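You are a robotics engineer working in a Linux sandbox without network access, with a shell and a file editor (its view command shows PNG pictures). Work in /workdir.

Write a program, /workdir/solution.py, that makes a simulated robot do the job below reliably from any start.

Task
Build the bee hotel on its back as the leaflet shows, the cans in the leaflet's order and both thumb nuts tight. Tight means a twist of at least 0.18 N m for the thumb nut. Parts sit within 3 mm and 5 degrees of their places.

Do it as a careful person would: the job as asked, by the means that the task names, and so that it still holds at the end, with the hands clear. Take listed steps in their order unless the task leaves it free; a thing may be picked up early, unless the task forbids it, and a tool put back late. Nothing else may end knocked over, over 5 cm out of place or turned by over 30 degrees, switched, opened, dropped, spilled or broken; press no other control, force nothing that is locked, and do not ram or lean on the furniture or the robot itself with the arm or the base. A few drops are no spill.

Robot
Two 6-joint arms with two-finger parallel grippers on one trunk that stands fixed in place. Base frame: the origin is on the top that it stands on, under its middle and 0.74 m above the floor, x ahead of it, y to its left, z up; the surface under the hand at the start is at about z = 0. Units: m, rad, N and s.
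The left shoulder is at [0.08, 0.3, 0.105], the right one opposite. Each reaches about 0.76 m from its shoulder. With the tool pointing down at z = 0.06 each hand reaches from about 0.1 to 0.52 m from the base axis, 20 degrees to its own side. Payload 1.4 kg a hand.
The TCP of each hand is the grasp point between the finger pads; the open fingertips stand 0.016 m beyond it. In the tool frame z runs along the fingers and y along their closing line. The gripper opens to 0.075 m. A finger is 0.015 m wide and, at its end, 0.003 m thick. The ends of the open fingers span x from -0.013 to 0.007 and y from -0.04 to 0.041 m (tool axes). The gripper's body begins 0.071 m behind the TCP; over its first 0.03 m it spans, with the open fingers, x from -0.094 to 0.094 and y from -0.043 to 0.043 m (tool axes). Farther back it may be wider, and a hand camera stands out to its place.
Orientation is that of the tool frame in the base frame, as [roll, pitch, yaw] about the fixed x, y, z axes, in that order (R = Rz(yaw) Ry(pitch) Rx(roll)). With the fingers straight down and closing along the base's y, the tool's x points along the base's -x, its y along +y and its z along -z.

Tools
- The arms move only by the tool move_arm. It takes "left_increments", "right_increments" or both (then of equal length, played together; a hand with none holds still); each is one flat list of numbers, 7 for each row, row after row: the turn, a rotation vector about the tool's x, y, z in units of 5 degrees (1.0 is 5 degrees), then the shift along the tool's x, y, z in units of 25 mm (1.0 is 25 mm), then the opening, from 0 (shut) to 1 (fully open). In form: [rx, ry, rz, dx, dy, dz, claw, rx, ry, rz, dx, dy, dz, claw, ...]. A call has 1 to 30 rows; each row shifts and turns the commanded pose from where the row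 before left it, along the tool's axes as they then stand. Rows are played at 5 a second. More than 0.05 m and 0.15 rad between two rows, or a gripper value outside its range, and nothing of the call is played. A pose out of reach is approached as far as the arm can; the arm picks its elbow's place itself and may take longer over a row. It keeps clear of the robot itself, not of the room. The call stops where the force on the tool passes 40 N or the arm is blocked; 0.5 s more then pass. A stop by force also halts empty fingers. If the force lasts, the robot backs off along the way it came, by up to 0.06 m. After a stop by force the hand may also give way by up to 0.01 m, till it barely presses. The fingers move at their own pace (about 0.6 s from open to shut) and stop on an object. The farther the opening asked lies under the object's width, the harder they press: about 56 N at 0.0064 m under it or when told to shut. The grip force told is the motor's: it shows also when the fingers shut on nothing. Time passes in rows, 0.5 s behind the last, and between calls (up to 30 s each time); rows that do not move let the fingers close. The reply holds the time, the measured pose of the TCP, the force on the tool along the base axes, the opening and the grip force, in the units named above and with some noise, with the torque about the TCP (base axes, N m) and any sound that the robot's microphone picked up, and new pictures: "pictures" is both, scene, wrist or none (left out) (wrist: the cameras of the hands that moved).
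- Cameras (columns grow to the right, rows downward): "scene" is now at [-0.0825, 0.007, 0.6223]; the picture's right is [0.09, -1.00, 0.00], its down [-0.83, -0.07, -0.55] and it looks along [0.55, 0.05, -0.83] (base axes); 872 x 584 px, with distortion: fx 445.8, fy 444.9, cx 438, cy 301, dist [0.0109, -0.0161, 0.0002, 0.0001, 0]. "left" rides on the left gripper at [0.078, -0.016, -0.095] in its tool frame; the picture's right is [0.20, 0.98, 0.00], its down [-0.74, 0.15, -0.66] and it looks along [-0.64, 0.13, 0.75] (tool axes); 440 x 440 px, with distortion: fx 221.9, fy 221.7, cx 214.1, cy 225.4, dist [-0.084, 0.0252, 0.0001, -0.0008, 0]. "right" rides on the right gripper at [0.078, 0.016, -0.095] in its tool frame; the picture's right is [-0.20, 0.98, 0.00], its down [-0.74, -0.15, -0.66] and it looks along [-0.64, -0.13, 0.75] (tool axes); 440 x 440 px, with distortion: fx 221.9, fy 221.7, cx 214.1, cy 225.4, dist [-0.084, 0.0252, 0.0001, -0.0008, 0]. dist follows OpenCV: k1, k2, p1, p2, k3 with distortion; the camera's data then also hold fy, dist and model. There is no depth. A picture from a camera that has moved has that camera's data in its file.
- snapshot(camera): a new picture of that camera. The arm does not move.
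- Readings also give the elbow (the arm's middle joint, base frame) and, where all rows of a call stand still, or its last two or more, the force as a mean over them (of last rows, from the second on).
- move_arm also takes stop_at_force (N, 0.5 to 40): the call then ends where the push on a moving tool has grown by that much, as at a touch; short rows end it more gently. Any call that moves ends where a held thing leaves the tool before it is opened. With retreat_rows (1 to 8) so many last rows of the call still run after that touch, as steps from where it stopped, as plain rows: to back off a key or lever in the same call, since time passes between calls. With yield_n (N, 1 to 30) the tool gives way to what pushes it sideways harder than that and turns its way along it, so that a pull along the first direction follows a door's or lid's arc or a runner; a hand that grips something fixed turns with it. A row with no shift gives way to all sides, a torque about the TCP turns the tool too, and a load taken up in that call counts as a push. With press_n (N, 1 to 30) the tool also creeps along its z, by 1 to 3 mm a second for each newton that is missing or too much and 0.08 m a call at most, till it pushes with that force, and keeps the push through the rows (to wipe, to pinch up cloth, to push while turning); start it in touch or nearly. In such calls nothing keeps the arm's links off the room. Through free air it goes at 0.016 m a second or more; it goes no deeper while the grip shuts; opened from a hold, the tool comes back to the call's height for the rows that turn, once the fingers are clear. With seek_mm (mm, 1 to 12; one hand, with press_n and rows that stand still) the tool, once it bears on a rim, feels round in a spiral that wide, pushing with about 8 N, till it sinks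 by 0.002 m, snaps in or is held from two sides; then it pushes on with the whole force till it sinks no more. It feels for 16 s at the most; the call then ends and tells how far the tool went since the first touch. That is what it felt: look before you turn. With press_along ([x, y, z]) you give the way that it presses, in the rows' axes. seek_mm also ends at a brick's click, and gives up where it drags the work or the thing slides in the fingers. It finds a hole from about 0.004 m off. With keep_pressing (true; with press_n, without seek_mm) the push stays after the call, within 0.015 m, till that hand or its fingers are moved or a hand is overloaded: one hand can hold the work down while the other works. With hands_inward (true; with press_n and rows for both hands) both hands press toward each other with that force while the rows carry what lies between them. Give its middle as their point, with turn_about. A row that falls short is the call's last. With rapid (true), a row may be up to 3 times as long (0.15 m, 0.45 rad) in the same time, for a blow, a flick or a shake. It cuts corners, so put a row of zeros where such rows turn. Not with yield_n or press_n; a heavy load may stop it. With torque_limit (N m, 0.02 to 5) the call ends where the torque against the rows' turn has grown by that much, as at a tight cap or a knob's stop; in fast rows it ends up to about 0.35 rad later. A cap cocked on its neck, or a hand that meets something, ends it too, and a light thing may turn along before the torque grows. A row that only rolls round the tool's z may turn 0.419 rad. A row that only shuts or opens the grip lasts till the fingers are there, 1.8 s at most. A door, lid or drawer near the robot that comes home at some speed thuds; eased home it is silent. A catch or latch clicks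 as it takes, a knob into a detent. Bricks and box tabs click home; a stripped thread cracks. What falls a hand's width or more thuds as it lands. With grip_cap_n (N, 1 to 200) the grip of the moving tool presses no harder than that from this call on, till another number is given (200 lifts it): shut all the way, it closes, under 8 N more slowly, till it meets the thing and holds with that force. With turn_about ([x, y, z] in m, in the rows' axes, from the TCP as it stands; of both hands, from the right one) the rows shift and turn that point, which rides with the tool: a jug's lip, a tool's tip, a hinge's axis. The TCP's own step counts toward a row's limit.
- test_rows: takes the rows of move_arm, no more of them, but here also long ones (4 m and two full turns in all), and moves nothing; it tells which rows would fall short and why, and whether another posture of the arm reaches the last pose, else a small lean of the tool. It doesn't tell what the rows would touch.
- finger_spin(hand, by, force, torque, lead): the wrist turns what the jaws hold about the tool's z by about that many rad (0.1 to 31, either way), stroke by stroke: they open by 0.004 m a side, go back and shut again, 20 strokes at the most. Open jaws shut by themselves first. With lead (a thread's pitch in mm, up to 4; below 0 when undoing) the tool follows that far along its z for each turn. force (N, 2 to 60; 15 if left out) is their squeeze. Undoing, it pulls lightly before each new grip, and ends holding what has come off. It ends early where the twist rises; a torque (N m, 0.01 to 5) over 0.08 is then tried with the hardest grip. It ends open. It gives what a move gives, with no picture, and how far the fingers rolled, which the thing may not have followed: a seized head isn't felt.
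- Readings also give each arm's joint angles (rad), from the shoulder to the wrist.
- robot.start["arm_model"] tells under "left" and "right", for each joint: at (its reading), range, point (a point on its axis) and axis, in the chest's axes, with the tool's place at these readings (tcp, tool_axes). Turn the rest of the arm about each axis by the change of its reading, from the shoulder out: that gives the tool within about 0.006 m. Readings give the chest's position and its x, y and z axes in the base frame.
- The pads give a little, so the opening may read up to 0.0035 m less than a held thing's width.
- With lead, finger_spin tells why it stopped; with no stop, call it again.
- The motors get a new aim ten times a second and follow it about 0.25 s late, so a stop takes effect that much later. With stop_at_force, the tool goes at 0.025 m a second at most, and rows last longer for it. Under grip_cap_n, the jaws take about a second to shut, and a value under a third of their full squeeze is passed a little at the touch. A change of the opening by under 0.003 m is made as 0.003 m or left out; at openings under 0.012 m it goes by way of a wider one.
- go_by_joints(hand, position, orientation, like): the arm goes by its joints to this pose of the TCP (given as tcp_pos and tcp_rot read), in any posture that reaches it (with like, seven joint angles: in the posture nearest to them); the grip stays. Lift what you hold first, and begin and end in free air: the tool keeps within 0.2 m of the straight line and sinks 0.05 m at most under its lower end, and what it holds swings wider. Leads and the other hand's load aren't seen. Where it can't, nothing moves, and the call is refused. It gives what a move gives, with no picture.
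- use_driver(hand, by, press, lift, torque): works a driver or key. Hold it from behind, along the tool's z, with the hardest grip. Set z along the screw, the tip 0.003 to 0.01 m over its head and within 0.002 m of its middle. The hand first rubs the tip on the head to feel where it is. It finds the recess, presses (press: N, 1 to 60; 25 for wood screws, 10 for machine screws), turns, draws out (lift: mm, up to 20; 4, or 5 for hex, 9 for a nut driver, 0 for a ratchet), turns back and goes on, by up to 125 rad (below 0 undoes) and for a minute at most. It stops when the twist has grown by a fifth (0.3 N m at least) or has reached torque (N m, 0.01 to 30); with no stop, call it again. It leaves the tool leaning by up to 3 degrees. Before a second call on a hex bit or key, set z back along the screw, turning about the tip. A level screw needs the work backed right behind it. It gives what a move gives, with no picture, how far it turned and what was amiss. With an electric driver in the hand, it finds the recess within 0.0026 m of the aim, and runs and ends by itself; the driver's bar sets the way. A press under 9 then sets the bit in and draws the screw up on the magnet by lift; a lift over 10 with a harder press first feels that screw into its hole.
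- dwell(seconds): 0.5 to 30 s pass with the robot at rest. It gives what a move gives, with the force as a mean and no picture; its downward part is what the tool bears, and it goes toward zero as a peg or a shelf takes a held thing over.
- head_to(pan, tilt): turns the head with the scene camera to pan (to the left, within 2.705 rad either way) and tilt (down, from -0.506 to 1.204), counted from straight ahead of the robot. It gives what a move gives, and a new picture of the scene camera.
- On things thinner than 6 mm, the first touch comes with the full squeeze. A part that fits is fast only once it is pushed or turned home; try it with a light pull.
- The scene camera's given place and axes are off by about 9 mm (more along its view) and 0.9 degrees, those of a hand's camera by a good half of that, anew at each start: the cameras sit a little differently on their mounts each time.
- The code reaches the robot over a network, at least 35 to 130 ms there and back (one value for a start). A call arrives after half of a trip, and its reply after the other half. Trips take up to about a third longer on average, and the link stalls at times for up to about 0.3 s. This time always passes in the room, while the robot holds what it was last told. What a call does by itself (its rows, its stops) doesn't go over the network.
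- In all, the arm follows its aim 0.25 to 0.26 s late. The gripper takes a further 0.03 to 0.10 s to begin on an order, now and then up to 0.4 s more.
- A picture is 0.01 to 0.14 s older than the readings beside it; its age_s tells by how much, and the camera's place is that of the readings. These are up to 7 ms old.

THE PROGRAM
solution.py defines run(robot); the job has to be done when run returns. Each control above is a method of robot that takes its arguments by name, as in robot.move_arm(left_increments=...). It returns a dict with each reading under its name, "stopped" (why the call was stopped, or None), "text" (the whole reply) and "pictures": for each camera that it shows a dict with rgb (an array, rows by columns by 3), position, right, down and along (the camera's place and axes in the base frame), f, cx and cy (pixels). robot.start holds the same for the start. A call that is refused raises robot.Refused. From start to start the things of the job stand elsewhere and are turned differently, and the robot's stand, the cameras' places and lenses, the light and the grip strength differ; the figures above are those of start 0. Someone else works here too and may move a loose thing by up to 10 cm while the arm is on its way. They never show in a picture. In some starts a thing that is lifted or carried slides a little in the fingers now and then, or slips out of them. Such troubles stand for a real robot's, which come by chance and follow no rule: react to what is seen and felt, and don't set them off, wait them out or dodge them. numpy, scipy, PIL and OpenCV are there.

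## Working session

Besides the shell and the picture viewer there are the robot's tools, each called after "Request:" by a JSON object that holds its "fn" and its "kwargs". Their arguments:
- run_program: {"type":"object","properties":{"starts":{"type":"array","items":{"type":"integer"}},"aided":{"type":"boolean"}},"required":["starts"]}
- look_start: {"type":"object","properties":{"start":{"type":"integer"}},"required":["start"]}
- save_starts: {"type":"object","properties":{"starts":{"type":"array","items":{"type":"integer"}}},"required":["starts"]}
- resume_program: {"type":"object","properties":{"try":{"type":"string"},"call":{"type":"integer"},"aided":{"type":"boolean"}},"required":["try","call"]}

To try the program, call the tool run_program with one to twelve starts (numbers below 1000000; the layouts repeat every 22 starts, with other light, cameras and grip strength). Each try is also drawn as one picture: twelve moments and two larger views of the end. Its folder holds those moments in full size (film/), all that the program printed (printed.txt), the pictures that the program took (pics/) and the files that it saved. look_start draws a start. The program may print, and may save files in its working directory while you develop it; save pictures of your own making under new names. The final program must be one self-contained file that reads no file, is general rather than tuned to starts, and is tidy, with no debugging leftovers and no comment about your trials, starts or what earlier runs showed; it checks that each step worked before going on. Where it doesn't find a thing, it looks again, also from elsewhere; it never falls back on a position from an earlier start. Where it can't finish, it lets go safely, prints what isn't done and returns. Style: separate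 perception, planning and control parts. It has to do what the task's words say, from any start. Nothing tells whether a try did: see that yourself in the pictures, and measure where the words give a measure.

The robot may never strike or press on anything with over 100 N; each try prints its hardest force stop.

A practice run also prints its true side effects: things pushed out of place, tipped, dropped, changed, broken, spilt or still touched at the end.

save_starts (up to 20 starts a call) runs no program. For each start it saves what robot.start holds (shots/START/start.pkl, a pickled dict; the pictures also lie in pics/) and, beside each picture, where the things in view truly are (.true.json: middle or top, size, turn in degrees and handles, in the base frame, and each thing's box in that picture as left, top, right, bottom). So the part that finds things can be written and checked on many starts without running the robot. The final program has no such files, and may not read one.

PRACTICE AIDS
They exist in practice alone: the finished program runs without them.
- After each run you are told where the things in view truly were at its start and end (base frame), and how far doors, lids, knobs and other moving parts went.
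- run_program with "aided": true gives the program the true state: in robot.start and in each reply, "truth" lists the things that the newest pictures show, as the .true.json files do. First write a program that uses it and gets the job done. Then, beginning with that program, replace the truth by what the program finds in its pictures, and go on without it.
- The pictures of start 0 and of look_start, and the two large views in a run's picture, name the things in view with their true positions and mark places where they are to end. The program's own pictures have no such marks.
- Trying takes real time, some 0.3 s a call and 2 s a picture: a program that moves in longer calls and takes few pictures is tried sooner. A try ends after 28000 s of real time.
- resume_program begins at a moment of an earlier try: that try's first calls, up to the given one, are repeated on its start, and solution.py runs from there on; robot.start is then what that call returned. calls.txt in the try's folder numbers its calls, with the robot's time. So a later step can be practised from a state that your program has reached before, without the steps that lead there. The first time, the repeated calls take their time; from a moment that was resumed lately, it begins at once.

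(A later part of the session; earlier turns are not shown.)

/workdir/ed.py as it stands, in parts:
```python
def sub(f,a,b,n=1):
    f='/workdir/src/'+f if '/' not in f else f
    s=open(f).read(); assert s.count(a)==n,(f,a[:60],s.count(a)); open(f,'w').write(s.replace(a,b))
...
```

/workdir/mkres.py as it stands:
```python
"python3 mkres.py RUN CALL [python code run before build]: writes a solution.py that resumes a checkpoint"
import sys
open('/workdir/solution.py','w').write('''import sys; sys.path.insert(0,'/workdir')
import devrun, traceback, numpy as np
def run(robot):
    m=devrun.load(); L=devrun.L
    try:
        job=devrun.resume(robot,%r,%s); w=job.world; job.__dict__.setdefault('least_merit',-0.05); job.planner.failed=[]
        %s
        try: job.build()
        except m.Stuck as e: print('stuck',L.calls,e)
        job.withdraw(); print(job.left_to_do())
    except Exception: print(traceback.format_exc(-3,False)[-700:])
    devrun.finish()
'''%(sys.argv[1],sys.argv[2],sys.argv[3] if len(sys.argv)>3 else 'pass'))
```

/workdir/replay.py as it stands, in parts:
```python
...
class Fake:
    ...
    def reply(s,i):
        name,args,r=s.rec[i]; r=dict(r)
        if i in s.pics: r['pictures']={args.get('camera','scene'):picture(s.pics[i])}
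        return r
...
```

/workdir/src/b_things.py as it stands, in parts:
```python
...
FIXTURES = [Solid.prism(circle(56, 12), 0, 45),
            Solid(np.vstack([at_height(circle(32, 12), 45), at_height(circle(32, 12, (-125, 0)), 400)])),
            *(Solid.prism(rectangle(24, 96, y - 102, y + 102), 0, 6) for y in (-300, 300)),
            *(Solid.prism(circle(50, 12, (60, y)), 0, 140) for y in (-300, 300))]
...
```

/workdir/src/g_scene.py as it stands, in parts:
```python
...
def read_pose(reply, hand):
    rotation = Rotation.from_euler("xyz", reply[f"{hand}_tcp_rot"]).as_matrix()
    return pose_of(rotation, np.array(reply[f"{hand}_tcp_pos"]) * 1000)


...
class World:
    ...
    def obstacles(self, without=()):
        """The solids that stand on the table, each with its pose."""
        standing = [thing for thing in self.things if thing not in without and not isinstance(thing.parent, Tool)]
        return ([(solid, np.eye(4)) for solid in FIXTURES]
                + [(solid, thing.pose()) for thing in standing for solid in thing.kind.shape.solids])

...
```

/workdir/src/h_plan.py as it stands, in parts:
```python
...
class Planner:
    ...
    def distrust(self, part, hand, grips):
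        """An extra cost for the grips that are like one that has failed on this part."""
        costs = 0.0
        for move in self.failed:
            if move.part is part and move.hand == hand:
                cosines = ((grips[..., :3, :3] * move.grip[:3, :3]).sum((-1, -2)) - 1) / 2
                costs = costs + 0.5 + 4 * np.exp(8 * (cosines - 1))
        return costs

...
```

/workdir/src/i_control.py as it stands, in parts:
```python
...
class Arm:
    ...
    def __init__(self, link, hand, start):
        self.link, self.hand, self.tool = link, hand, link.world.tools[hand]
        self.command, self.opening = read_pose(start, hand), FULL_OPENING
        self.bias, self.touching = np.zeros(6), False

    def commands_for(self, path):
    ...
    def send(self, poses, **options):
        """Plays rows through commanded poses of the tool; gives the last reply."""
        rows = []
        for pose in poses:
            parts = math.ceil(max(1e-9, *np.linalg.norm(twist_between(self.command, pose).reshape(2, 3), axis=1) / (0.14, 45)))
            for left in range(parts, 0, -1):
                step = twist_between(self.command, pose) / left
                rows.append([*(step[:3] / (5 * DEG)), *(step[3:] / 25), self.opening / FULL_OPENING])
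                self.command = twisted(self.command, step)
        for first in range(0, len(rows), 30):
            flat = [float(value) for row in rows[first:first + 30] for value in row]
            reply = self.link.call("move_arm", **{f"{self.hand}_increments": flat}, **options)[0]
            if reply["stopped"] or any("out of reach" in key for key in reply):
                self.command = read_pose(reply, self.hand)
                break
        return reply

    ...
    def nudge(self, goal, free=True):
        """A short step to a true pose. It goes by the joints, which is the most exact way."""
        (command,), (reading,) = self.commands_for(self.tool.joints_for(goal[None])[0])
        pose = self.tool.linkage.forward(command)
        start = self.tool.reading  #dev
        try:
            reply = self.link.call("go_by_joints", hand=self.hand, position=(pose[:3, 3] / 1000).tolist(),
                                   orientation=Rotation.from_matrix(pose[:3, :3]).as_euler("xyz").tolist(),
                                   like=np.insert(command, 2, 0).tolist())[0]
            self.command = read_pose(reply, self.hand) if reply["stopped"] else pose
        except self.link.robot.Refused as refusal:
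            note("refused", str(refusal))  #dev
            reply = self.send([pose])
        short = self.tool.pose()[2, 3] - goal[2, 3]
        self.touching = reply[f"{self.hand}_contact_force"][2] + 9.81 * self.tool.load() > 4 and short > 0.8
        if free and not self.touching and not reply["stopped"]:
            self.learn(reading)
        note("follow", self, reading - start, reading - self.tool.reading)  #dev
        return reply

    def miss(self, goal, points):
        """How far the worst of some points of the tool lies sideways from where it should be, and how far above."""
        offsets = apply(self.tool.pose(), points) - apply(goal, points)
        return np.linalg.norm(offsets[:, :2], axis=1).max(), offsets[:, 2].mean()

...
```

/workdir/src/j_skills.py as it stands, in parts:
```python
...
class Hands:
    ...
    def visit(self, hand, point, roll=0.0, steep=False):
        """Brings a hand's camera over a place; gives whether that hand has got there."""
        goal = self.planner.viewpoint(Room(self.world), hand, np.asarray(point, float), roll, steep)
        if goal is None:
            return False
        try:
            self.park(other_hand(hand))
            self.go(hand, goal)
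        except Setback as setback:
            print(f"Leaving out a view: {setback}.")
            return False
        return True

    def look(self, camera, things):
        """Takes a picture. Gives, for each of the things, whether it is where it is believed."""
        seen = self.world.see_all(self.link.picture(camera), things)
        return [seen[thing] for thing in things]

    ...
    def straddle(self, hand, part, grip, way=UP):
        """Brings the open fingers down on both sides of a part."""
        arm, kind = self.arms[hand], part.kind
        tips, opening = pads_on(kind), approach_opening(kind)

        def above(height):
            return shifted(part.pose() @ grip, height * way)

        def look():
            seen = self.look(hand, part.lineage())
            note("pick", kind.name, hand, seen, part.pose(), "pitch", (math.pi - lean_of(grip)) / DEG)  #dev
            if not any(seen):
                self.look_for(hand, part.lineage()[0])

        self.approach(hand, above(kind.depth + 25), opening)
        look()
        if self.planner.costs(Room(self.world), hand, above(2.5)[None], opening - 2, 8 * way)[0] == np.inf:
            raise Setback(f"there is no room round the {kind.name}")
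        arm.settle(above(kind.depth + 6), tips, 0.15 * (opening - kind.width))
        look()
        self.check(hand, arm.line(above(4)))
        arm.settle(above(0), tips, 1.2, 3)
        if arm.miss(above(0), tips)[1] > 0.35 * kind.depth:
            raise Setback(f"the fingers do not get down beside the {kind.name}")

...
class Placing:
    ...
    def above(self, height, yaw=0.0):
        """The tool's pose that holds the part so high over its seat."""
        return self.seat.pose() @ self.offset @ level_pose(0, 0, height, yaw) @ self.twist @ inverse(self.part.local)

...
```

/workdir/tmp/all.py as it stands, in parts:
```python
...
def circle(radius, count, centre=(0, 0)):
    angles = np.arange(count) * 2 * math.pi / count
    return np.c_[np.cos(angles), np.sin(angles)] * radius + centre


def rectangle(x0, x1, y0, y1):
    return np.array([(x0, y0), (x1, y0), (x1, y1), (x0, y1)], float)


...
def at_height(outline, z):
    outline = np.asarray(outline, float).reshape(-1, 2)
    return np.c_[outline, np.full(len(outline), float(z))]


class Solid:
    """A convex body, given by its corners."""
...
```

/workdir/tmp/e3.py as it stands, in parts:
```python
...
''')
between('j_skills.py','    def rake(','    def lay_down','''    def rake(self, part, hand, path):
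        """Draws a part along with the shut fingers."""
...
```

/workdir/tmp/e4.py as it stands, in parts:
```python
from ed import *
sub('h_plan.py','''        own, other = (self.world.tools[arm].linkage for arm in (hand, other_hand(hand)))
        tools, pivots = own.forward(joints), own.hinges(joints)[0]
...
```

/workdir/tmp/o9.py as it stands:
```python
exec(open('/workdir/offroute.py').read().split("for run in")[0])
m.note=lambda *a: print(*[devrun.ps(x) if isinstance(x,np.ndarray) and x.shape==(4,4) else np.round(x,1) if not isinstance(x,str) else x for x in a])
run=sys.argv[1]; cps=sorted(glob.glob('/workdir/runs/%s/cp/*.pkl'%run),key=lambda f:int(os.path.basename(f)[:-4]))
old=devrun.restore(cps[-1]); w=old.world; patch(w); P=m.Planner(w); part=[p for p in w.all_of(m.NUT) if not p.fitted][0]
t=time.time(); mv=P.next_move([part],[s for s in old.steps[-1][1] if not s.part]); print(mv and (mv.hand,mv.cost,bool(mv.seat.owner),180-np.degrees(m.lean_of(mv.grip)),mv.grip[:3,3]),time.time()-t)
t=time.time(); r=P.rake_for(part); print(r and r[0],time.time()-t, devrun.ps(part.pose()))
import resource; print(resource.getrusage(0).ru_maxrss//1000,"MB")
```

```bash
cd /workdir; cp -r src bak/src_ctx12a; cat ed.py; sed -n 95,296p src/b_things.py; cat tmp/o11.py
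```

```text
def sub(f,a,b,n=1):
    f='/workdir/src/'+f if '/' not in f else f
    s=open(f).read(); assert s.count(a)==n,(f,a[:60],s.count(a)); open(f,'w').write(s.replace(a,b))
def between(f,a,b,new):
    "replace from the start of a up to the start of b (None: the end)"
    f='/workdir/src/'+f if '/' not in f else f
    s=open(f).read(); assert s.count(a)==1,(f,a,s.count(a)); i=s.index(a); j=len(s) if b is None else s.index(b,i+1); open(f,'w').write(s[:i]+new+s[j:])
    shape.add_slab(outline[:4], 0, ROOF_THICKNESS, "green")
    shape.add_slab(outline[[3, 4, 5, 0]], 0, ROOF_THICKNESS, "green")
    shape.add_walls(outline, 0, ROOF_THICKNESS, 0.6)
    for _, y in STUDS:
        shape.add_ring((0, y), 3.3, ROOF_THICKNESS, dark=1)
    return shape


def nut_shape():
    shape = Shape()
    shape.add_rod(12.95, 3.5, 14, "brass", end_weights=(0.6, 0))
    shape.add_rod(8, 0, 3.5, None, end_weights=(0.6, 0))
    shape.add_ring((0, 0), 12.1, 14)
    shape.add_ring((0, 0), 3.0, 0, dark=-1)
    shape.add_hole((0, 0), 3.0, 14)
    return shape


def on_leaflet(places):
    """Points of the leaning A3 sheet, given as (to the left of its middle, up from its foot)."""
    places = np.asarray(places, float)
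    return places[..., :1] * (0, 1, 0) + places[..., 1:] * (math.sin(30 * DEG), 0, math.cos(30 * DEG)) + 2 * UP


def leaflet_shape():
    shape, facing = Shape(), (-math.cos(30 * DEG), 0, math.sin(30 * DEG))
    sheet = on_leaflet(rectangle(-210, 210, 0, 298))
    shape.solids.append(Solid(np.vstack([sheet, sheet * (1, 1, 0) + (5, 0, 0)])))
    outlines = [rectangle(-210, 210, 0, 298)[[0, 1, 2, 3, 0]],
                [(134, 62), (139, 35), (139, 26), (87, 12), (66, 53)], [(-73, 53), (-73, 10), (-124, 10), (-124, 53)],
                [(-71, 58), (-99, 79), (-127, 58)]]
    steps = [(y, z) for y in (151, 50, -50, -151) for z in (219, 131)]
    outlines += [np.add(step, [(16, 21), (32, -10), (32, -20), (-14, -31), (-29, 1)]) for step in steps]
    for corners in map(on_leaflet, outlines):
        for start, end in zip(corners, corners[1:]):
            shape.add_line(start, end)
    for centre in [*steps, (102, 47), (-99, 40)]:
        shape.add_spots(on_leaflet(np.add(centre, [(-16, 8), (20, -15), (-8, -20), (2, 15)])), facing, "print")
        shape.add_spots(on_leaflet(np.add(centre, [(-42, 0), (41, 12), (25, -31), (-35, -22)])), facing, "paper")
    shape.add_spots(on_leaflet([(y, 286) for y in range(-190, 40, 40)] + [(185, 30), (0, 30), (-185, 30)]), facing, "paper")
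    shape.add_spots(on_leaflet([(118, 78), (90, 83), (69, 65), (-78, 61), (-99, 74), (-120, 61)]), facing, "green")
    return shape


@dataclass(eq=False)
class Kind:
    name: str
    shape: Shape
    period: float = 0.0         # the turn after which it looks the same; 0 for a round thing
    count: int = 1
    least: tuple = (0.5, 0.55)  # the colour score and the edge score at which it counts as found
    contents: tuple = ()        # (kind, place) of what stands in it at first
    width: float = 0.0          # between the fingers
    depth: float = 0.0          # how far the fingertips reach below its top
    mass: float = 0.0           # kg
    lead_in: float = 2.0        # how far off sideways it still finds its seat
    holds: tuple = ((0.0, 0.0, 0.0),)   # where to grip it: x, y and the heading along the fingers' faces
    roomy: bool = False         # whether its seat leaves it room to stand off its place
    twist: float = 0.0          # how far it is turned in its seat before it is let go
    righted: "Kind" = None      # what a fallen part becomes by a quarter turn towards standing
    quarter: np.ndarray = None  # the axes of that kind in its own

    @property
    def upright(self):
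        return self.righted.upright if self.righted else self

    @property
    def standing(self):
        """The axes of the upright kind in its own."""
        return self.quarter @ self.righted.standing if self.righted else np.eye(4)

    @property
    def height(self):
        return self.shape.corners()[:, 2].max()

    @property
    def foot(self):
        """The corners of its foot; just the middle for a round thing."""
        corners = self.shape.corners()
        return corners[corners[:, 2] < 0.1] if self.period else np.zeros((1, 3))

    def turns(self):
        """The turns about its axis that leave it the same."""
        return level_poses([(0, 0, yaw) for yaw in np.arange(0, 2 * math.pi - 1e-6, self.period or TURN_STEP)])


def tipped(kind, name, yaw, period, depth, holds, shape=None):
    """The form of a fallen part from which a quarter turn about its y axis leads to a kind, turned by yaw."""
    rotation = turn([0, 90 * DEG, 0]) @ turn([0, 0, yaw])
    corners = kind.shape.corners() @ rotation.T
    low, high = corners.min(0), corners.max(0)
    quarter = pose_of(rotation, -(low + high) / 2 * (1, 1, 0) - low[2] * UP)
    return replace(kind, name=f"{kind.upright.name} {name}", shape=Shape().with_contents([(shape or kind.shape, quarter)]),
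                   period=period, width=high[1] - low[1], depth=depth, twist=0.0, righted=kind, quarter=quarter,
                   holds=tuple(itertools.product(holds, [0], (0, math.pi))))


def fallen_rod(kind, underside=None):
    """A round part on its side and, if the paint of its underside tells that from its top, on its head."""
    radius, shape = kind.width / 2, kind.shape.with_contents([])
    if underside:
        shape.add_spots(at_height(np.vstack([circle(0.78 * radius, 10), circle(1, 3)]), 0), -UP, underside)
    end = kind.height / 2 - min(0.3 * kind.height, 12)
    lying = tipped(kind, "on its side", 0, math.pi * (2 if underside else 1), radius + min(radius - 1.5, 11), (end, 0, -end), shape)
    return (lying, tipped(lying, "on its head", 0, 0, max(kind.depth, 12.5), [0])) if underside else (lying,)


def fallen_box(kind, period, depth):
    """A long part on its end, and on the side that it can only leave by way of that."""
    end = tipped(kind, "on its end", 90 * DEG, period, 70, [kind.height / 2 - 10])
    return end, tipped(end, "on its side", 90 * DEG, period, depth, (10, 35, -35))


DIVIDER = Kind("divider", box_shape(8.1, 177.6, 45, "pine", foot=0.7), math.pi, 2, (0.4, 0.5),
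               width=8.1, depth=11.5, mass=0.035, lead_in=1.0, holds=((0, -16, 90 * DEG),))
BLOCK = Kind("block", block_shape(), math.pi, 1, (0.5, 0.66), width=56.2, depth=14, mass=0.25, holds=((0, 0, 90 * DEG),))
CANE = Kind("cane", cane_shape(), 0, 8, width=15.7, depth=15, mass=0.008, lead_in=1.6)
CANS = {colour: Kind(f"{colour} can", can_shape(colour), 0, 1, (0.45, 0.58), width=52.4, depth=20, mass=0.06, roomy=True)
        for colour in CAN_COLOURS}
CORK = Kind("cork", cork_shape(), 0, 2, (0.65, 0.55), width=20.7, depth=11, mass=0.004)
LOG = Kind("log", log_shape(), 0, 1, (0.55, 0.6), width=45.6, depth=18, mass=0.05)
ROOF = Kind("roof", roof_shape(), 2 * math.pi, 1, (0.42, 0.6), width=26.0, depth=11.5, mass=0.05, lead_in=1.0,
            holds=tuple((36.2 - 0.7 * y, side * y, side * -55 * DEG + back)
                        for y in (24, 70) for side in (-1, 1) for back in (0, math.pi)))
NUT = Kind("thumb nut", nut_shape(), 0, 2, (0.6, 0.6), width=25.9, depth=10.5, mass=0.03, lead_in=0.8, twist=30 * DEG)
FRAME = Kind("frame", frame_shape(), 2 * math.pi, 1, (0.5, 0.6))
LEAFLET = Kind("leaflet", leaflet_shape(), 2 * math.pi, 1, (0.4, 0.45))
RACK = Kind("rack", box_shape(80, 180, 26, "grey"), math.pi, 1, (0.45, 0.55), tuple((CANE, hole) for hole in RACK_HOLES))
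STAND = Kind("stand", box_shape(90, 100, 22, "grey", pitch=12), math.pi, 1, (0.33, 0.48),
             tuple((DIVIDER, slot) for slot in STAND_SLOTS))
ON_THE_TABLE = (FRAME, LEAFLET, RACK, BLOCK, STAND, ROOF, *CANS.values(), LOG, NUT, CORK)
FALLEN = {DIVIDER: fallen_box(DIVIDER, math.pi, 7), BLOCK: fallen_box(BLOCK, 2 * math.pi, 20), ROOF: (),
          CANE: fallen_rod(CANE), LOG: fallen_rod(LOG), CORK: fallen_rod(CORK, "cork"), NUT: fallen_rod(NUT, "brass"),
          **{can: fallen_rod(can, colour) for colour, can in CANS.items()}}


# ======================================================================================
# The robot's body. The gripper is given in the tool's axes, x towards its camera.
# ======================================================================================

HANDS = ("left", "right")
FINGERTIP = 16.0
FULL_OPENING, FULL_GRIP = 75.0, 200
FIXTURES = [Solid.prism(circle(56, 12), 0, 45),
            Solid(np.vstack([at_height(circle(32, 12), 45), at_height(circle(32, 12, (-125, 0)), 400)])),
            *(Solid.prism(rectangle(24, 96, y - 102, y + 102), 0, 6) for y in (-300, 300)),
            *(Solid.prism(circle(50, 12, (60, y)), 0, 140) for y in (-300, 300))]
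BODY_ZONES = [((44, 0, 0), (-172, 0, 500), 39), ((0, 0, 28), (0, 0, 30), 71),      # capsules that the robot keeps its hands out of
              *(((61, y, 0), (61, y, 139), 60) for y in (-300, 300)),
              *(((65, y - 80, 41), (65, y + 80, 41), 51) for y in (-300, 300))]


def other_hand(hand):
    return HANDS[1 - HANDS.index(hand)]


@functools.lru_cache(maxsize=None)
def gripper_solids(opening):
    """Two tips, two finger roots, the rail, the motor and the camera."""
    def finger(side, sections):
        return Solid([(x, side * (opening / 2 + y), z) for z, back, thickness in sections
                      for x, y in ((7.5, 0), (7.5, thickness), (back, 0), (back, thickness / 2))])

    tips = [finger(side, [(FINGERTIP, -5, 2.8), (-13.5, -30, 7.6)]) for side in (-1, 1)]
    roots = [finger(side, [(-13.5, -30, 7.6), (-52, -64, 25), (-71, -70, 25)]) for side in (-1, 1)]
    return (*tips, *roots, Solid.prism(rectangle(-94, 5, -50, 50), -101, -69),
            Solid.prism(circle(36, 8, (-44, 0)), -200, -100),
            Solid([(x, y, z) for y in (-40, 40) for x, z in ((58, -75), (94, -85), (100, -118), (-10, -135), (-10, -100))]))


def guard_points(hand, opening):
    """The points of a gripper that must not enter a zone round the robot's body."""
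    pairs = [(x, side * y, z) for x, y, z in ((-5, opening / 2 + 12, -7), (-43, opening / 2 + 26, -48), (-79, 50, -70), (-5, 50, -60))
             for side in (-1, 0, 1)]
    return np.array([*pairs, (-22, 0, -206), (80, -18 if hand == "left" else 18, -118)], float)


def finger_shape(hand, opening):
    """The edges by which a hand's camera sees its own fingers."""
    shape, near = Shape(), -1 if hand == "left" else 1
    for side, outer, inner in (
            (near, [(6.6, 2.8, 14), (6.7, 7.6, -13.4), (6.7, 25.2, -55.6), (6.4, 25.3, -63.8)], (-0.6, 2.5)),
            (-near, [(6.6, 3.0, 14), (7.1, 7.4, -13.7), (6.7, 23.1, -50.3), (5.3, 24.7, -63.3)], (-0.3, 2.5))):
        for path in (outer, [(-6.0, inner[0], 12), (-52.8, inner[1], -40)]):
            corners = (np.array(path) + (0, opening / 2, 0)) * (1, side, 1)
            for start, end in zip(corners, corners[1:]):
                shape.add_line(start, end)
    return shape


def arm_solids(linkage):
    """Hulls round the links at their home pose, each with the number of the joint that carries it."""
    def hull(*balls):
        ball = np.vstack([at_height(circle(1, 8), 0), at_height(circle(0.65, 4), 0.9), at_height(circle(0.65, 4), -0.9)])
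        return Solid(np.vstack([centre + radius * ball for centre, radius in balls]))

    foot, shoulder, elbow, knuckle, yaw, _ = linkage.pivots
    back = unit(np.cross(knuckle - elbow, linkage.axes[2]))
    return [(0, hull((foot - 35 * UP, 48), (foot, 48), (shoulder, 48))), (1, hull((shoulder, 40), (elbow, 44))),
            (2, hull((elbow, 52), (elbow + 60 * back + 0.25 * (knuckle - elbow), 52))),
            (2, hull((elbow + 60 * back + 0.25 * (knuckle - elbow), 44), (knuckle + 25 * back, 50))),
            (3, hull((knuckle, 44), (yaw, 38)))]
exec(open('/workdir/offroute.py').read().split("for run in")[0])
import itertools
old=devrun.restore('/workdir/runs/037_start21/cp/940.pkl'); w=old.world; P=m.Planner(w); tool=w.tools['right']
part=[p for p in w.all_of(m.NUT) if not p.fitted][0]
m.FIXTURES+=[m.Solid(np.vstack([m.at_height(m.rectangle(24,96,-402,-198),0),m.at_height(m.circle(36,12,(60,-300)),70)]))]
room=m.Room(w)
for p,off,up in itertools.product((-42,-45,-48),(0,4.5,8),(0,3)):
    o=[]
    for hd in (315,330,345,360):
        g=m.grip_on(m.NUT,(off*np.cos(np.radians(hd)),off*np.sin(np.radians(hd)),np.radians(hd)),np.radians(p)); pose=m.level_pose(*part.pose()[:2,3],up)@g
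        way=P.way_out(pose,0); poses=np.array([m.shifted(pose,s*way) for s in (0,11,22,35)]); j,sp=tool.joints_for(poses)
        t,b=room.for_hand(poses[:1],38,0.); o.append('%d: t%d b%d w%d %s'%(hd,t[0],b[0],P.wrist_room(room,'right',j[:1])[0],P.elbow_room('right',j,38).round().astype(int)))
    print(p,off,up,*o,sep=' | ')
```

```bash
cd /workdir; cat > tmp/e1.py <<'EOF'
from ed import *
sub('b_things.py','''BODY_ZONES = [((44''','''ARM_FEET = [Solid(np.vstack([at_height(rectangle(24, 96, y - 102, y + 102), 0), at_height(circle(36, 12, (60, y)), 70)]))
            for y in (-300, 300)]       # hulls round the plates on which the arms stand
BODY_ZONES = [((44''')
sub('g_scene.py','''        return ([(solid, np.eye(4)) for solid in FIXTURES]
''','''        return ([(solid, np.eye(4)) for solid in FIXTURES + ARM_FEET]
''')
sub('i_control.py','''        self.bias, self.touching = np.zeros(6), False
''','''        self.bias, self.touching, self.barred = np.zeros(6), False, False
''')
sub('i_control.py','''            if reply["stopped"] or any("out of reach" in key for key in reply):
''','''            self.barred = any("out of reach" in key for key in reply)
            if reply["stopped"] or self.barred:
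''')
sub('i_control.py','''            self.command = read_pose(reply, self.hand) if reply["stopped"] else pose
''','''            self.command, self.barred = read_pose(reply, self.hand) if reply["stopped"] else pose, False
''')
sub('i_control.py','''        if free and not self.touching and not reply["stopped"]:''','''        if free and not (self.touching or self.barred or reply["stopped"]):''')
sub('i_control.py','''                return True
        return False

    def set_fingers''','''                return True
            if self.barred:
                break
        return False

    def set_fingers''')
sub('h_plan.py','''                costs = costs + 0.5 + 4 * np.exp(8 * (cosines - 1))
''','''                costs = costs + 0.5 + max(4, move.cost / 2) * np.exp(8 * (cosines - 1))
''')
sub('j_skills.py','''        if arm.miss(above(0), tips)[1] > 0.35 * kind.depth:
''','''        sideways, upward = arm.miss(above(0), tips)
        if upward > 0.35 * kind.depth or (arm.barred and sideways > 2.5):
''')
EOF
PYTHONPATH=. python3 tmp/e1.py; python3 build.py dev; python3 tmp/o9.py 037_start21; cat devrun.py | head -120
```

```text
7 lines
('right', np.float64(18.408203552282934), True, np.float64(41.99999999999997), array([13.3 , -7.68, 20.41])) 29.615827798843384
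rake left (116.6 -359.4 26.2 y180.0 l156.0) [26.9  0.   0. ] [26.2 26.2 26.2 21.1 21.1 21.1 21.1 20.7 20.7] inf 2400
None 1.4494857788085938 (112.1 -359.3 0.1 y-0.0 l0.0)
273 MB
"""Development harness: runs src/ with logging."""
import glob,os,sys,time,pickle,traceback
import numpy as np, cv2
cv2.setNumThreads(1)
np.set_printoptions(precision=2,suppress=True,linewidth=220)
G={}
class Log:
    def __init__(s): s.f=None; s.calls=0; s.clock=0; s.t0=time.time(); s.view=None; s.im=None; s.n=0; s.world=None; s.tag=''; s.record=[]
    def w(s,*a):
        if s.f is None: s.f=open('log.txt','a')
        print('%4d %6.1f'%(s.calls,s.clock),*a,file=s.f,flush=True)
    def canvas(s,view):
        if view is not s.view:
            s.flush(); s.view=view; s.n+=1; s.name='ov/%03d_%s%s.jpg'%(s.calls,s.tag,view.camera); s.s=2 if view.camera!='scene' else 1.5
            s.im=cv2.resize((255*(view.rgb[:,:,::-1]/255.)**.75).astype(np.uint8),None,fx=s.s,fy=s.s,interpolation=cv2.INTER_CUBIC)
            if os.path.exists(s.name): s.im=cv2.imread(s.name)
        return s.im
    def flush(s):
        if s.im is not None: os.makedirs('ov',exist_ok=True); cv2.imwrite(s.name,s.im,[1,88]); s.im=None; s.view=None
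    def dots(s,view,shape,pose,col,bl=()):
        im=s.canvas(view); o=G['Outline'](view,shape,pose,list(bl))
        for p in view.project(G['apply'](pose,o.points)): cv2.circle(im,tuple(np.round(((p+.5)*s.s-.5)*16).astype(int).tolist()),12,col,-1,cv2.LINE_AA,4)
L=Log()
def tw(t): return '[%s | %s]'%(' '.join('%.2f'%x for x in np.degrees(t[:3])),' '.join('%.1f'%x for x in t[3:]))
def ps(P): return '(%.1f %.1f %.1f y%.1f l%.1f)'%(*P[:3,3],np.degrees(G['yaw_of'](P)),np.degrees(G['lean_of'](P)))
def note(what,*a):
    if isinstance(what,G['Thing']):
        view,fit,exp=a[:3]
        if fit is None: return L.w('   see',what.kind.name,None,*a[3:])
        L.w('   see',view.camera,what.kind.name,'%.2f s%.0f n%d'%(fit.score,fit.surprise,fit.count),tw(G['twist_between'](exp,fit.pose)),*a[3:])
        L.dots(view,what.kind.shape,fit.pose,(0,255,0) if fit.score>=.85*what.kind.least[1] else (0,0,255),L.world.blockers(view.camera,[what]))
    elif what=='fingers':
        view,fit=a; L.w('   fingers',view.camera,fit and '%.2f s%.0f'%(fit.score,fit.surprise))
        if fit: L.dots(view,G['finger_shape'](view.camera,L.world.tools[view.camera].opening),fit.pose,(255,255,0))
    elif what=='sightings':
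        if a[2]: L.w('   sightings',a[0].camera,a[1].name,' '.join('%.2f/%.2f@%d,%d'%(x.colour,x.fit.score,*x.pose[:2,3]) for x in sorted(a[2],key=lambda x:-x.merit)[:3]))
    elif what=='trace':
        L.w('  trace',len(a[0]),*['%s %.2f/%.2f %s'%(x.kind.name.split()[-1],x.colour,x.fit.score,ps(x.pose)) for x in a[1][:3]])
        os.makedirs('tr',exist_ok=True); save((L.world,[(s.view.camera,{'rgb':s.view.rgb,**{k:v for k,v in s.view.__dict__.items() if k in('size','focal','centre','lens','read_pose','table_tint')}},s.to_camera,s.blockers) for s in a[0]]),'tr/%d.pkl'%L.calls)
        for i,s in enumerate(a[0] if a[1] else []):
            L.tag='t%d'%i; L.dots(s.view,a[1][0].kind.shape,s.to_camera@a[1][0].pose,(255,0,255),s.blockers); L.flush()
        L.tag=''
    elif what=='adopt':
        L.w('  adopt',a[1].kind.name,ps(a[1].pose()),'merit %.2f'%a[2].merit); L.dots(a[0],a[1].kind.shape,a[2].fit.pose,(255,0,255))
    elif what=='call':
        name,args,r=a; L.calls+=1; L.clock=r.get('clock',L.clock); L.flush()
        L.record.append((name,args,{k:v for k,v in r.items() if k not in('pictures','text')}))
        if name not in('snapshot',):
            h=args.get('hand') or ('left' if 'left_increments' in args else 'right' if 'right_increments' in args else None)
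            short={k:(len(v)//7 if 'increments' in k else v) for k,v in args.items()}
            odd={k:v for k,v in r.items() if not any(x in k for x in('tcp_','contact_force','_torque','gripper_','joint angles','elbow','mean force','chest','head pan','joints allow','pictures','text','clock','truth')) and v is not None}
            if odd or name not in('move_arm','go_by_joints') or (len(short)>1 and name=='move_arm'): L.w('  call',name,short,odd,*([r[h+'_contact_force'],r[h+'_torque'],r[h+'_gripper_width']] if h and h+'_torque' in r else []))
        L.last=r
    elif what=='follow':
        arm=a[0]; L.w('     mv',arm.hand[0],'d',np.degrees(a[1]),'err',np.degrees(a[2]),'bias',np.degrees(arm.bias),'F',L.last.get(arm.hand+'_contact_force'))
    elif what=='settle': L.w('    settle %.2f %.2f'%a[1:])
    elif what=='order': L.w('  order',a[1])
    elif what=='world': L.world=a[0]
    elif what=='checkpoint': checkpoint(*a)
    else: L.w(what,*[ps(x) if isinstance(x,np.ndarray) and x.shape==(4,4) else ('%.2f'%x if isinstance(x,float) else np.array(x) if isinstance(x,tuple) else x) for x in a])
def kinds(m): return {k.name:k for k in [*m.ON_THE_TABLE,m.DIVIDER,m.CANE,*[k for f in getattr(m,"FALLEN",{}).values() for k in f]]}
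def save(obj,name,robot=None):
    m=sys.modules['devsrc']
    class P(pickle.Pickler):
        def persistent_id(s,o):
            if isinstance(o,m.Kind): return o.name
            if robot is not None and o is robot: return 'robot'
            if isinstance(o,m.View): return 'view'
    P(open(name,'wb')).dump(obj)
def restore(name,robot=None):
    m=sys.modules['devsrc']; K=kinds(m)
    class U(pickle.Unpickler):
        def persistent_load(s,i): return robot if i=='robot' else K.get(i)
    return U(open(name,'rb')).load()
def checkpoint(job):
    os.makedirs('cp',exist_ok=True); save(job,'cp/%d.pkl'%L.calls,job.link.robot); L.w('checkpoint')
def resume(robot,run,call):
    job=restore('/workdir/runs/%s/cp/%d.pkl'%(run,call),robot); L.world=job.world; L.calls=call; return job
def load(path=None):
    G['note']=note; G['__name__']='devsrc'
    import types; m=types.ModuleType('devsrc'); sys.modules['devsrc']=m
    src=''.join(open(f).read() for f in sorted(glob.glob('/workdir/src/*.py')))
    if path: src=open(path).read()
    open('all.py','w').write(src); m.note=note
    exec(compile(src,os.path.abspath('all.py'),'exec'),m.__dict__); G.update(m.__dict__); return m
def finish():
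    L.flush(); pickle.dump(L.record,open('record.pkl','wb')); print('calls',L.calls,'clock',L.clock,'real %.0f'%(time.time()-L.t0),'cpu %.0f'%time.process_time())
def droppy(m,chance,seed=0,most=99):
    "lets go of parts during their carry, to practise the recovery; chance: kind name -> probability"
    rng=np.random.default_rng(seed); arrive,follow=m.Placing.arrive,m.Arm.follow; st={'armed':False,'n':0}
    def arr(s):
        st['armed']=bool(s.seat.owner) and st['n']<most and rng.random()<chance.get(s.kind.name,0)*(0.15 if s.part.has_fallen else 1)
        try: arrive(s)
        finally: st['armed']=False
    def fol(s,path):
        if not(st['armed'] and s.tool.held and len(path)>3): return follow(s,path)
        st['armed']=False; st['n']+=1; k=int(rng.integers(1,min(len(path)-1,14))); poses=s.tool.linkage.forward(s.commands_for(np.array(path[:k+2]))[0]); rows=[]
        for i,pose in enumerate(poses):
            parts=m.math.ceil(max(1e-9,*np.linalg.norm(m.twist_between(s.command,pose).reshape(2,3),axis=1)/(0.14,45)))
            for left in range(parts,0,-1):
                step=m.twist_between(s.command,pose)/left; s.command=m.twisted(s.command,step)
                rows+=[*(step[:3]/(5*m.DEG)),*(step[3:]/25),0 if i<k else min(1,(s.tool.held.kind.width+8)/75)]
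        r=s.link.call('move_arm',**{s.hand+'_increments':[float(x) for x in rows[:210]]})[0]; s.command=m.read_pose(r,s.hand) if r['stopped'] or len(rows)>210 else s.command
        L.w('SETBACK dropped on purpose',s.tool.held.kind.name,ps(s.tool.held.pose())); s.link.call('dwell',seconds=1.0)
        return s.set_fingers(0)
    m.Placing.arrive,m.Arm.follow=arr,fol
```

```bash
cd /workdir; for r in runs/033_* runs/034_*; do echo $r $(grep -c refused $r/log.txt) $(grep -c "out of reach" $r/log.txt); done; grep -h refused runs/03[34]_*/log.txt | cut -c12-150 | sed 's/[0-9.]\+/N/g' | sort | uniq -c | sort -rn | head; python3 mkres.py 037_start21 940 "job.PATIENCE=8; [a.__dict__.setdefault('barred',False) for a in job.hands.arms.values()]"
```

```text
runs/033_start3 0 0
runs/033_start7 0 0
runs/033_start8 0 0
runs/033_start9 0 0
runs/034_start11 0 0
runs/034_start12 0 0
runs/034_start16 0 0
runs/034_start17 0 0
runs/034_start21 0 0
runs/034_start33 0 0
runs/034_start4 0 0
runs/034_start8 0 0
```

Request:
{"fn": "resume_program", "kwargs": {"try": "037_start21", "call": 940}}

```text
start 21: the program ran to its end; ended at 2259 s after 538 calls; force stops 1, the hardest at 40 N; side effects: none; picture: runs/040_start21/film.png
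truly, at the start (base frame, m): bee hotel frame middle [0.378, -0.104, 0.039], turned -95.0 degrees; divider board middle [0.442, 0.124, 0.031], turned -90.0 degrees; divider board middle [0.494, 0.124, 0.031], turned -90.0 degrees; cane block middle [0.353, 0.139, 0.031], turned -97.0 degrees; bamboo cane middle [0.286, -0.326, 0.042], turned -78.0 degrees; bamboo cane middle [0.327, -0.317, 0.042], turned -78.0 degrees; bamboo cane middle [0.295, -0.369, 0.042], turned -78.0 degrees; bamboo cane middle [0.337, -0.36, 0.042], turned -78.0 degrees; bamboo cane middle [0.305, -0.412, 0.042], turned -78.0 degrees; bamboo cane middle [0.346, -0.403, 0.042], turned -78.0 degrees; bamboo cane middle [0.314, -0.455, 0.042], turned -78.0 degrees; bamboo cane middle [0.355, -0.446, 0.042], turned -78.0 degrees; nesting can middle [0.202, 0.1, 0.036], turned -164.0 degrees; nesting can middle [0.264, 0.259, 0.036], turned -7.0 degrees; nesting can middle [0.453, 0.332, 0.036], turned -65.0 degrees; drilled log middle [0.138, -0.476, 0.027], turned -133.0 degrees
truly, at the end (base frame, m): bee hotel frame middle [0.378, -0.105, 0.039], turned -95.0 degrees; divider board middle [0.324, -0.099, 0.033], turned -96.0 degrees; cane block middle [0.357, -0.104, 0.041], turned -95.0 degrees; bamboo cane middle [0.369, -0.126, 0.068], turned -51.0 degrees; bamboo cane middle [0.376, -0.042, 0.068], turned -35.0 degrees; bamboo cane middle [0.372, -0.084, 0.068], turned -20.0 degrees; bamboo cane middle [0.365, -0.168, 0.068], turned -35.0 degrees; bamboo cane middle [0.342, -0.123, 0.068], turned -35.0 degrees; bamboo cane middle [0.349, -0.039, 0.068], turned -35.0 degrees; bamboo cane middle [0.346, -0.081, 0.068], turned -20.0 degrees; bamboo cane middle [0.338, -0.165, 0.068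], turned -50.0 degrees; nesting can middle [0.299, -0.042, 0.046], turned 176.0 degrees; nesting can middle [0.292, -0.095, 0.046], turned -72.0 degrees; nesting can middle [0.287, -0.152, 0.046], turned -116.0 degrees; drilled log middle [0.424, -0.109, 0.053], turned -116.0 degrees; drilled cork middle [0.418, -0.054, 0.049], turned 63.0 degrees
Trying again: the fingers have missed the thumb nut.
Trying again: a thumb nut is not to be found.
[]
calls 1477 clock 2258.9 real 1207 cpu 161
```

```bash
cd /workdir; cat lg.py | head -30; python3 lg.py 040_start21 940 1200 "plan|SETB|refused|reach|stopped|width|settle|pick|held|adopt|trace" | head -70
```

```text
"python3 lg.py run [from to [regex]] [-v|-s]: compact log"
import sys,re
run=sys.argv[1]; a=[x for x in sys.argv[2:] if not x.startswith('-')]; lo,hi=(int(a[0]),int(a[1])) if a else (0,1e9); pat=a[2] if len(a)>2 else None
out=[]
for l in open(f'/workdir/runs/{run}/log.txt'):
    try: n=int(l.split()[0])
    except: continue
    if not lo<=n<=hi: continue
    t=l[12:].strip()
    if '-s' in sys.argv:
        if re.match('plan |trace|cans|adopt|SETBACK|blocked|down|placed|survey|refused|call|nut',t):
            t=re.sub(r'\s+',' ',t).replace('[ ','[')
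            if t.startswith('plan') : out.append('\n%d '%n+t[5:].replace(' direct',''))
            elif t.startswith('adopt') and n<60: pass
            elif t.startswith('blocked'): out.append('B'+'/'.join('%.1f'%float(x) for x in t.split()[1:]))
            elif t.startswith('down'): out.append('D%.1f'%float(t.split()[-1]))
            elif t.startswith('placed'):
                s=re.findall(r'True|False|None',t); v=[float(x) for x in t[t.rindex('[')+1:-1].split()]
                out.append(''.join(x[0] for x in s)+('' if max(map(abs,v))<2.5 else str([round(x,1) for x in v]).replace(',','')))
            elif t.startswith('call'):
                if 'out of reach' in t: out.append('OOR')
                elif "'stopped'" in t: out.append('STOP(%s)'%t[t.index("'stopped'")+11:][:70])
                elif 'sound' in t or 'heard' in t: out.append(t[:160])
            elif t.startswith('refused'): out.append('ref')
            elif t.startswith('nut stroke'): out.append('%.1f/%02.0f'%(float(t.split()[2]),100*float(t.split()[3])))
            elif t.startswith('nut torque'): out.append('%02.0f'%(100*float(t.split()[2])))
            elif t.startswith('nut sweep'): out.append('\n%d '%n+t[4:])
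            else: out.append(t[:200].replace('nut ','') if t.startswith('nut') else t[:200])
    elif '-v' in sys.argv or not re.match('see |mv |sightings|fingers|checkpoint|route',t) or (pat and re.search(pat,t)): out.append('\n%d %s'%(n,re.sub(r'\s+',' ',t)[:170]))
o=' '.join(out)

941 plan thumb nut right 18.38 direct 
943 pick thumb nut right [True] (111.9 -359.2 0.0 y-0.0 l0.0) pitch 42.00 
944 settle 2.89 -2.12 
945 settle 1.31 -1.76 
946 pick thumb nut right [True] (112.0 -359.2 0.0 y-0.0 l0.0) pitch 42.00 
948 settle 0.67 1.79 
949 call move_arm {'right_increments': 2, 'grip_cap_n': 200} {'stopped': 'stopped in row 2 (right hand): the force on the tool passed its limit at 40 N (the readings are from 
949 width 0.00 
950 call move_arm {'right_increments': 2} {'stops so far': '1, the hardest at 40 N'} [0.5, -0.2, 0.3] [0.01, 0.0, -0.05] 0.0381 
950 SETBACK the fingers have missed the thumb nut 
951 call move_arm {'right_increments': 4} {'stops so far': '1, the hardest at 40 N'} [0.3, 0.5, -0.4] [-0.03, -0.01, 0.0] 0.0381 
953 call move_arm {'right_increments': 10} {'stops so far': '1, the hardest at 40 N'} [-0.3, 0.9, -0.7] [-0.02, 0.0, 0.01] 0.0381 
954 call head_to {'pan': 0.45, 'tilt': 1.0} {'stops so far': '1, the hardest at 40 N'} 
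956 call head_to {'pan': -0.45, 'tilt': 1.0} {'stops so far': '1, the hardest at 40 N'} 
958 call head_to {'pan': 0.15, 'tilt': 1.0} {'stops so far': '1, the hardest at 40 N'} 
960 call move_arm {'left_increments': 30} {'stops so far': '1, the hardest at 40 N'} [0.1, 0.1, 0.4] [0.02, 0.01, 0.02] 0.058 
961 call move_arm {'left_increments': 12} {'stops so far': '1, the hardest at 40 N'} [1.5, -4.2, 1.5] [0.02, 0.03, 0.01] 0.058 
963 call move_arm {'left_increments': 30} {'stops so far': '1, the hardest at 40 N'} [0.6, -0.4, 0.8] [0.0, 0.0, 0.02] 0.058 
964 call move_arm {'left_increments': 12} {'stops so far': '1, the hardest at 40 N'} [1.0, 1.3, 1.3] [0.03, 0.0, -0.03] 0.058 
965 trace 2 head 0.55/0.47 (109.7 -358.6 7.8 y67.2 l27.8) head 0.51/0.49 (110.6 -357.2 11.9 y73.8 l30.3) side 0.49/0.46 (104.5 -360.8 0.3 y-165.6 l47.2) 
966 call move_arm {'left_increments': 19} {'stops so far': '1, the hardest at 40 N'} [-1.3, -0.4, -0.2] [-0.03, 0.0, -0.06] 0.058 
969 call move_arm {'left_increments': 10} {'stops so far': '1, the hardest at 40 N'} [0.4, 1.0, 1.7] [-0.02, 0.02, 0.0] 0.058 
972 call move_arm {'left_increments': 10} {'stops so far': '1, the hardest at 40 N'} [1.2, 1.6, 0.3] [0.0, 0.0, 0.03] 0.058 
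975 call move_arm {'left_increments': 6} {'stops so far': '1, the hardest at 40 N'} [0.1, 0.1, 0.7] [0.03, -0.01, -0.02] 0.058 
976 call move_arm {'right_increments': 19} {'stops so far': '1, the hardest at 40 N'} [-1.1, 0.2, 0.2] [-0.03, 0.0, 0.0] 0.0381 
979 call move_arm {'right_increments': 10} {'stops so far': '1, the hardest at 40 N'} [-0.1, -0.3, 0.1] [-0.02, -0.01, -0.05] 0.0381 
982 call move_arm {'right_increments': 10} {'stops so far': '1, the hardest at 40 N'} [0.2, 0.9, 0.6] [-0.01, 0.05, 0.01] 0.0381 
985 call move_arm {'right_increments': 6} {'stops so far': '1, the hardest at 40 N'} [1.4, -1.0, 1.1] [-0.01, 0.05, -0.01] 0.0381 
986 call move_arm {'left_increments': 29} {'stops so far': '1, the hardest at 40 N'} [0.7, 0.5, -0.3] [0.01, 0.02, 0.0] 0.058 
989 call move_arm {'left_increments': 16} {'stops so far': '1, the hardest at 40 N'} [-1.2, -0.6, -0.8] [0.0, 0.03, 0.06] 0.058 
992 call move_arm {'left_increments': 14} {'stops so far': '1, the hardest at 40 N'} [1.1, 1.3, 0.5] [0.02, 0.01, 0.02] 0.058 
995 call move_arm {'left_increments': 13} {'stops so far': '1, the hardest at 40 N'} [1.4, 0.6, 0.2] [0.0, 0.02, 0.01] 0.058 
998 call move_arm {'left_increments': 10} {'stops so far': '1, the hardest at 40 N'} [-1.4, -1.3, -2.0] [0.0, 0.03, 0.01] 0.058 
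999 call move_arm {'right_increments': 29} {'stops so far': '1, the hardest at 40 N'} [0.4, -1.0, 0.0] [-0.03, 0.03, 0.02] 0.0381 
1002 call move_arm {'right_increments': 15} {'stops so far': '1, the hardest at 40 N'} [1.1, 0.4, 0.2] [0.04, 0.0, -0.05] 0.0381 
1005 call move_arm {'right_increments': 14} {'stops so far': '1, the hardest at 40 N'} [0.0, 0.4, -0.4] [-0.01, 0.02, -0.02] 0.0381 
1008 call move_arm {'right_increments': 13} {'stops so far': '1, the hardest at 40 N'} [0.6, 0.8, 0.5] [0.03, 0.01, -0.03] 0.0381 
1011 call move_arm {'right_increments': 10} {'stops so far': '1, the hardest at 40 N'} [-1.2, 0.5, -0.7] [-0.02, -0.02, 0.06] 0.0381 
1012 call move_arm {'left_increments': 30} {'stops so far': '1, the hardest at 40 N'} [-0.1, -0.4, 1.1] [0.02, 0.04, 0.01] 0.058 
1013 call move_arm {'left_increments': 7} {'stops so far': '1, the hardest at 40 N'} [1.1, -0.9, 0.6] [0.0, 0.02, -0.02] 0.058 
1016 call move_arm {'left_increments': 21} {'stops so far': '1, the hardest at 40 N'} [0.6, -0.5, -1.0] [0.01, 0.04, 0.01] 0.058 
1019 call move_arm {'left_increments': 21} {'stops so far': '1, the hardest at 40 N'} [-0.1, -1.2, -1.3] [0.0, 0.03, 0.01] 0.058 
1022 call move_arm {'left_increments': 7} {'stops so far': '1, the hardest at 40 N'} [-1.5, -2.3, -1.8] [0.01, 0.01, 0.0] 0.058 
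1023 call move_arm {'right_increments': 30} {'stops so far': '1, the hardest at 40 N'} [0.6, 0.0, 1.1] [-0.02, 0.01, 0.01] 0.0381 
1024 call move_arm {'right_increments': 7} {'stops so far': '1, the hardest at 40 N'} [-0.2, 2.0, 0.9] [0.0, 0.02, 0.01] 0.0381 
1027 call move_arm {'right_increments': 21} {'stops so far': '1, the hardest at 40 N'} [1.1, 0.3, 0.7] [-0.01, -0.01, -0.06] 0.0381 
1028 adopt thumb nut on its side (115.4 -355.9 0.0 y178.0 l0.0) merit -0.02 
1030 call move_arm {'right_increments': 19} {'stops so far': '1, the hardest at 40 N'} [1.1, 1.9, -0.9] [-0.02, 0.01, 0.0] 0.0381 
1031 call move_arm {'left_increments': 30} {'stops so far': '1, the hardest at 40 N'} [-0.6, 1.1, -0.5] [0.04, -0.01, 0.03] 0.058 
1032 call move_arm {'left_increments': 12} {'stops so far': '1, the hardest at 40 N'} [1.5, -2.3, 1.4] [0.01, -0.01, 0.03] 0.058 
1034 call move_arm {'left_increments': 30} {'stops so far': '1, the hardest at 40 N'} [1.7, 0.8, 0.8] [0.02, -0.01, -0.05] 0.058 
1035 call move_arm {'left_increments': 12} {'stops so far': '1, the hardest at 40 N'} [1.3, 0.8, 0.2] [0.01, -0.02, -0.03] 0.058 
1036 trace 2 head 0.55/0.48 (111.8 -352.9 7.1 y58.5 l27.8) nut 0.52/0.49 (118.2 -344.3 5.9 y64.3 l40.9) side 0.52/0.46 (110.6 -356.2 2.6 y-127.9 l48.3) 
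1036 SETBACK a thumb nut is not to be found 
1038 call head_to {'pan': 0.45, 'tilt': 1.0} {'stops so far': '1, the hardest at 40 N'} 
1040 call head_to {'pan': -0.45, 'tilt': 1.0} {'stops so far': '1, the hardest at 40 N'} 
1042 call head_to {'pan': 0.15, 'tilt': 1.0} {'stops so far': '1, the hardest at 40 N'} 
1044 call move_arm {'left_increments': 30} {'stops so far': '1, the hardest at 40 N'} [-2.2, 2.9, -1.2] [0.03, 0.02, 0.0] 0.058 
1045 call move_arm {'left_increments': 12} {'stops so far': '1, the hardest at 40 N'} [0.5, -3.6, 1.1] [0.06, -0.04, 0.03] 0.058 
1047 call move_arm {'left_increments': 30} {'stops so far': '1, the hardest at 40 N'} [1.6, 1.9, 0.4] [-0.02, -0.04, -0.01] 0.058 
1048 call move_arm {'left_increments': 12} {'stops so far': '1, the hardest at 40 N'} [0.3, -0.4, 0.4] [0.04, -0.04, -0.03] 0.058 
1049 trace 2 nut 0.51/0.85 (113.6 -350.2 4.3 y-130.5 l3.0) head 0.51/0.52 (111.4 -352.0 7.9 y86.8 l35.0) side 0.55/0.43 (110.9 -352.3 4.2 y-155.9 l50.0) 
1050 call move_arm {'left_increments': 19} {'stops so far': '1, the hardest at 40 N'} [-1.4, 0.6, -0.5] [0.01, 0.01, 0.0] 0.058 
1053 call move_arm {'left_increments': 10} {'stops so far': '1, the hardest at 40 N'} [-0.6, -0.1, -0.1] [0.04, -0.02, -0.03] 0.058 
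1056 call move_arm {'left_increments': 10} {'stops so far': '1, the hardest at 40 N'} [0.7, 1.3, 0.1] [-0.03, 0.01, 0.03] 0.058 
1059 call move_arm {'left_increments': 6} {'stops so far': '1, the hardest at 40 N'} [0.0, 0.4, 1.5] [0.01, 0.05, -0.04] 0.058 
1060 call move_arm {'right_increments': 19} {'stops so far': '1, the hardest at 40 N'} [-0.3, -0.4, -0.8] [0.03, 0.03, -0.01] 0.0381 
1063 call move_arm {'right_increments': 10} {'stops so far': '1, the hardest at 40 N'} [0.4, -0.4, -0.4] [0.02, 0.01, 0.01] 0.0381 
1066 call move_arm {'right_increments': 10} {'stops so far': '1, the hardest at 40 N'} [-0.2, 1.5, -1.5] [-0.01, 0.01, 0.01] 0.0381 
```

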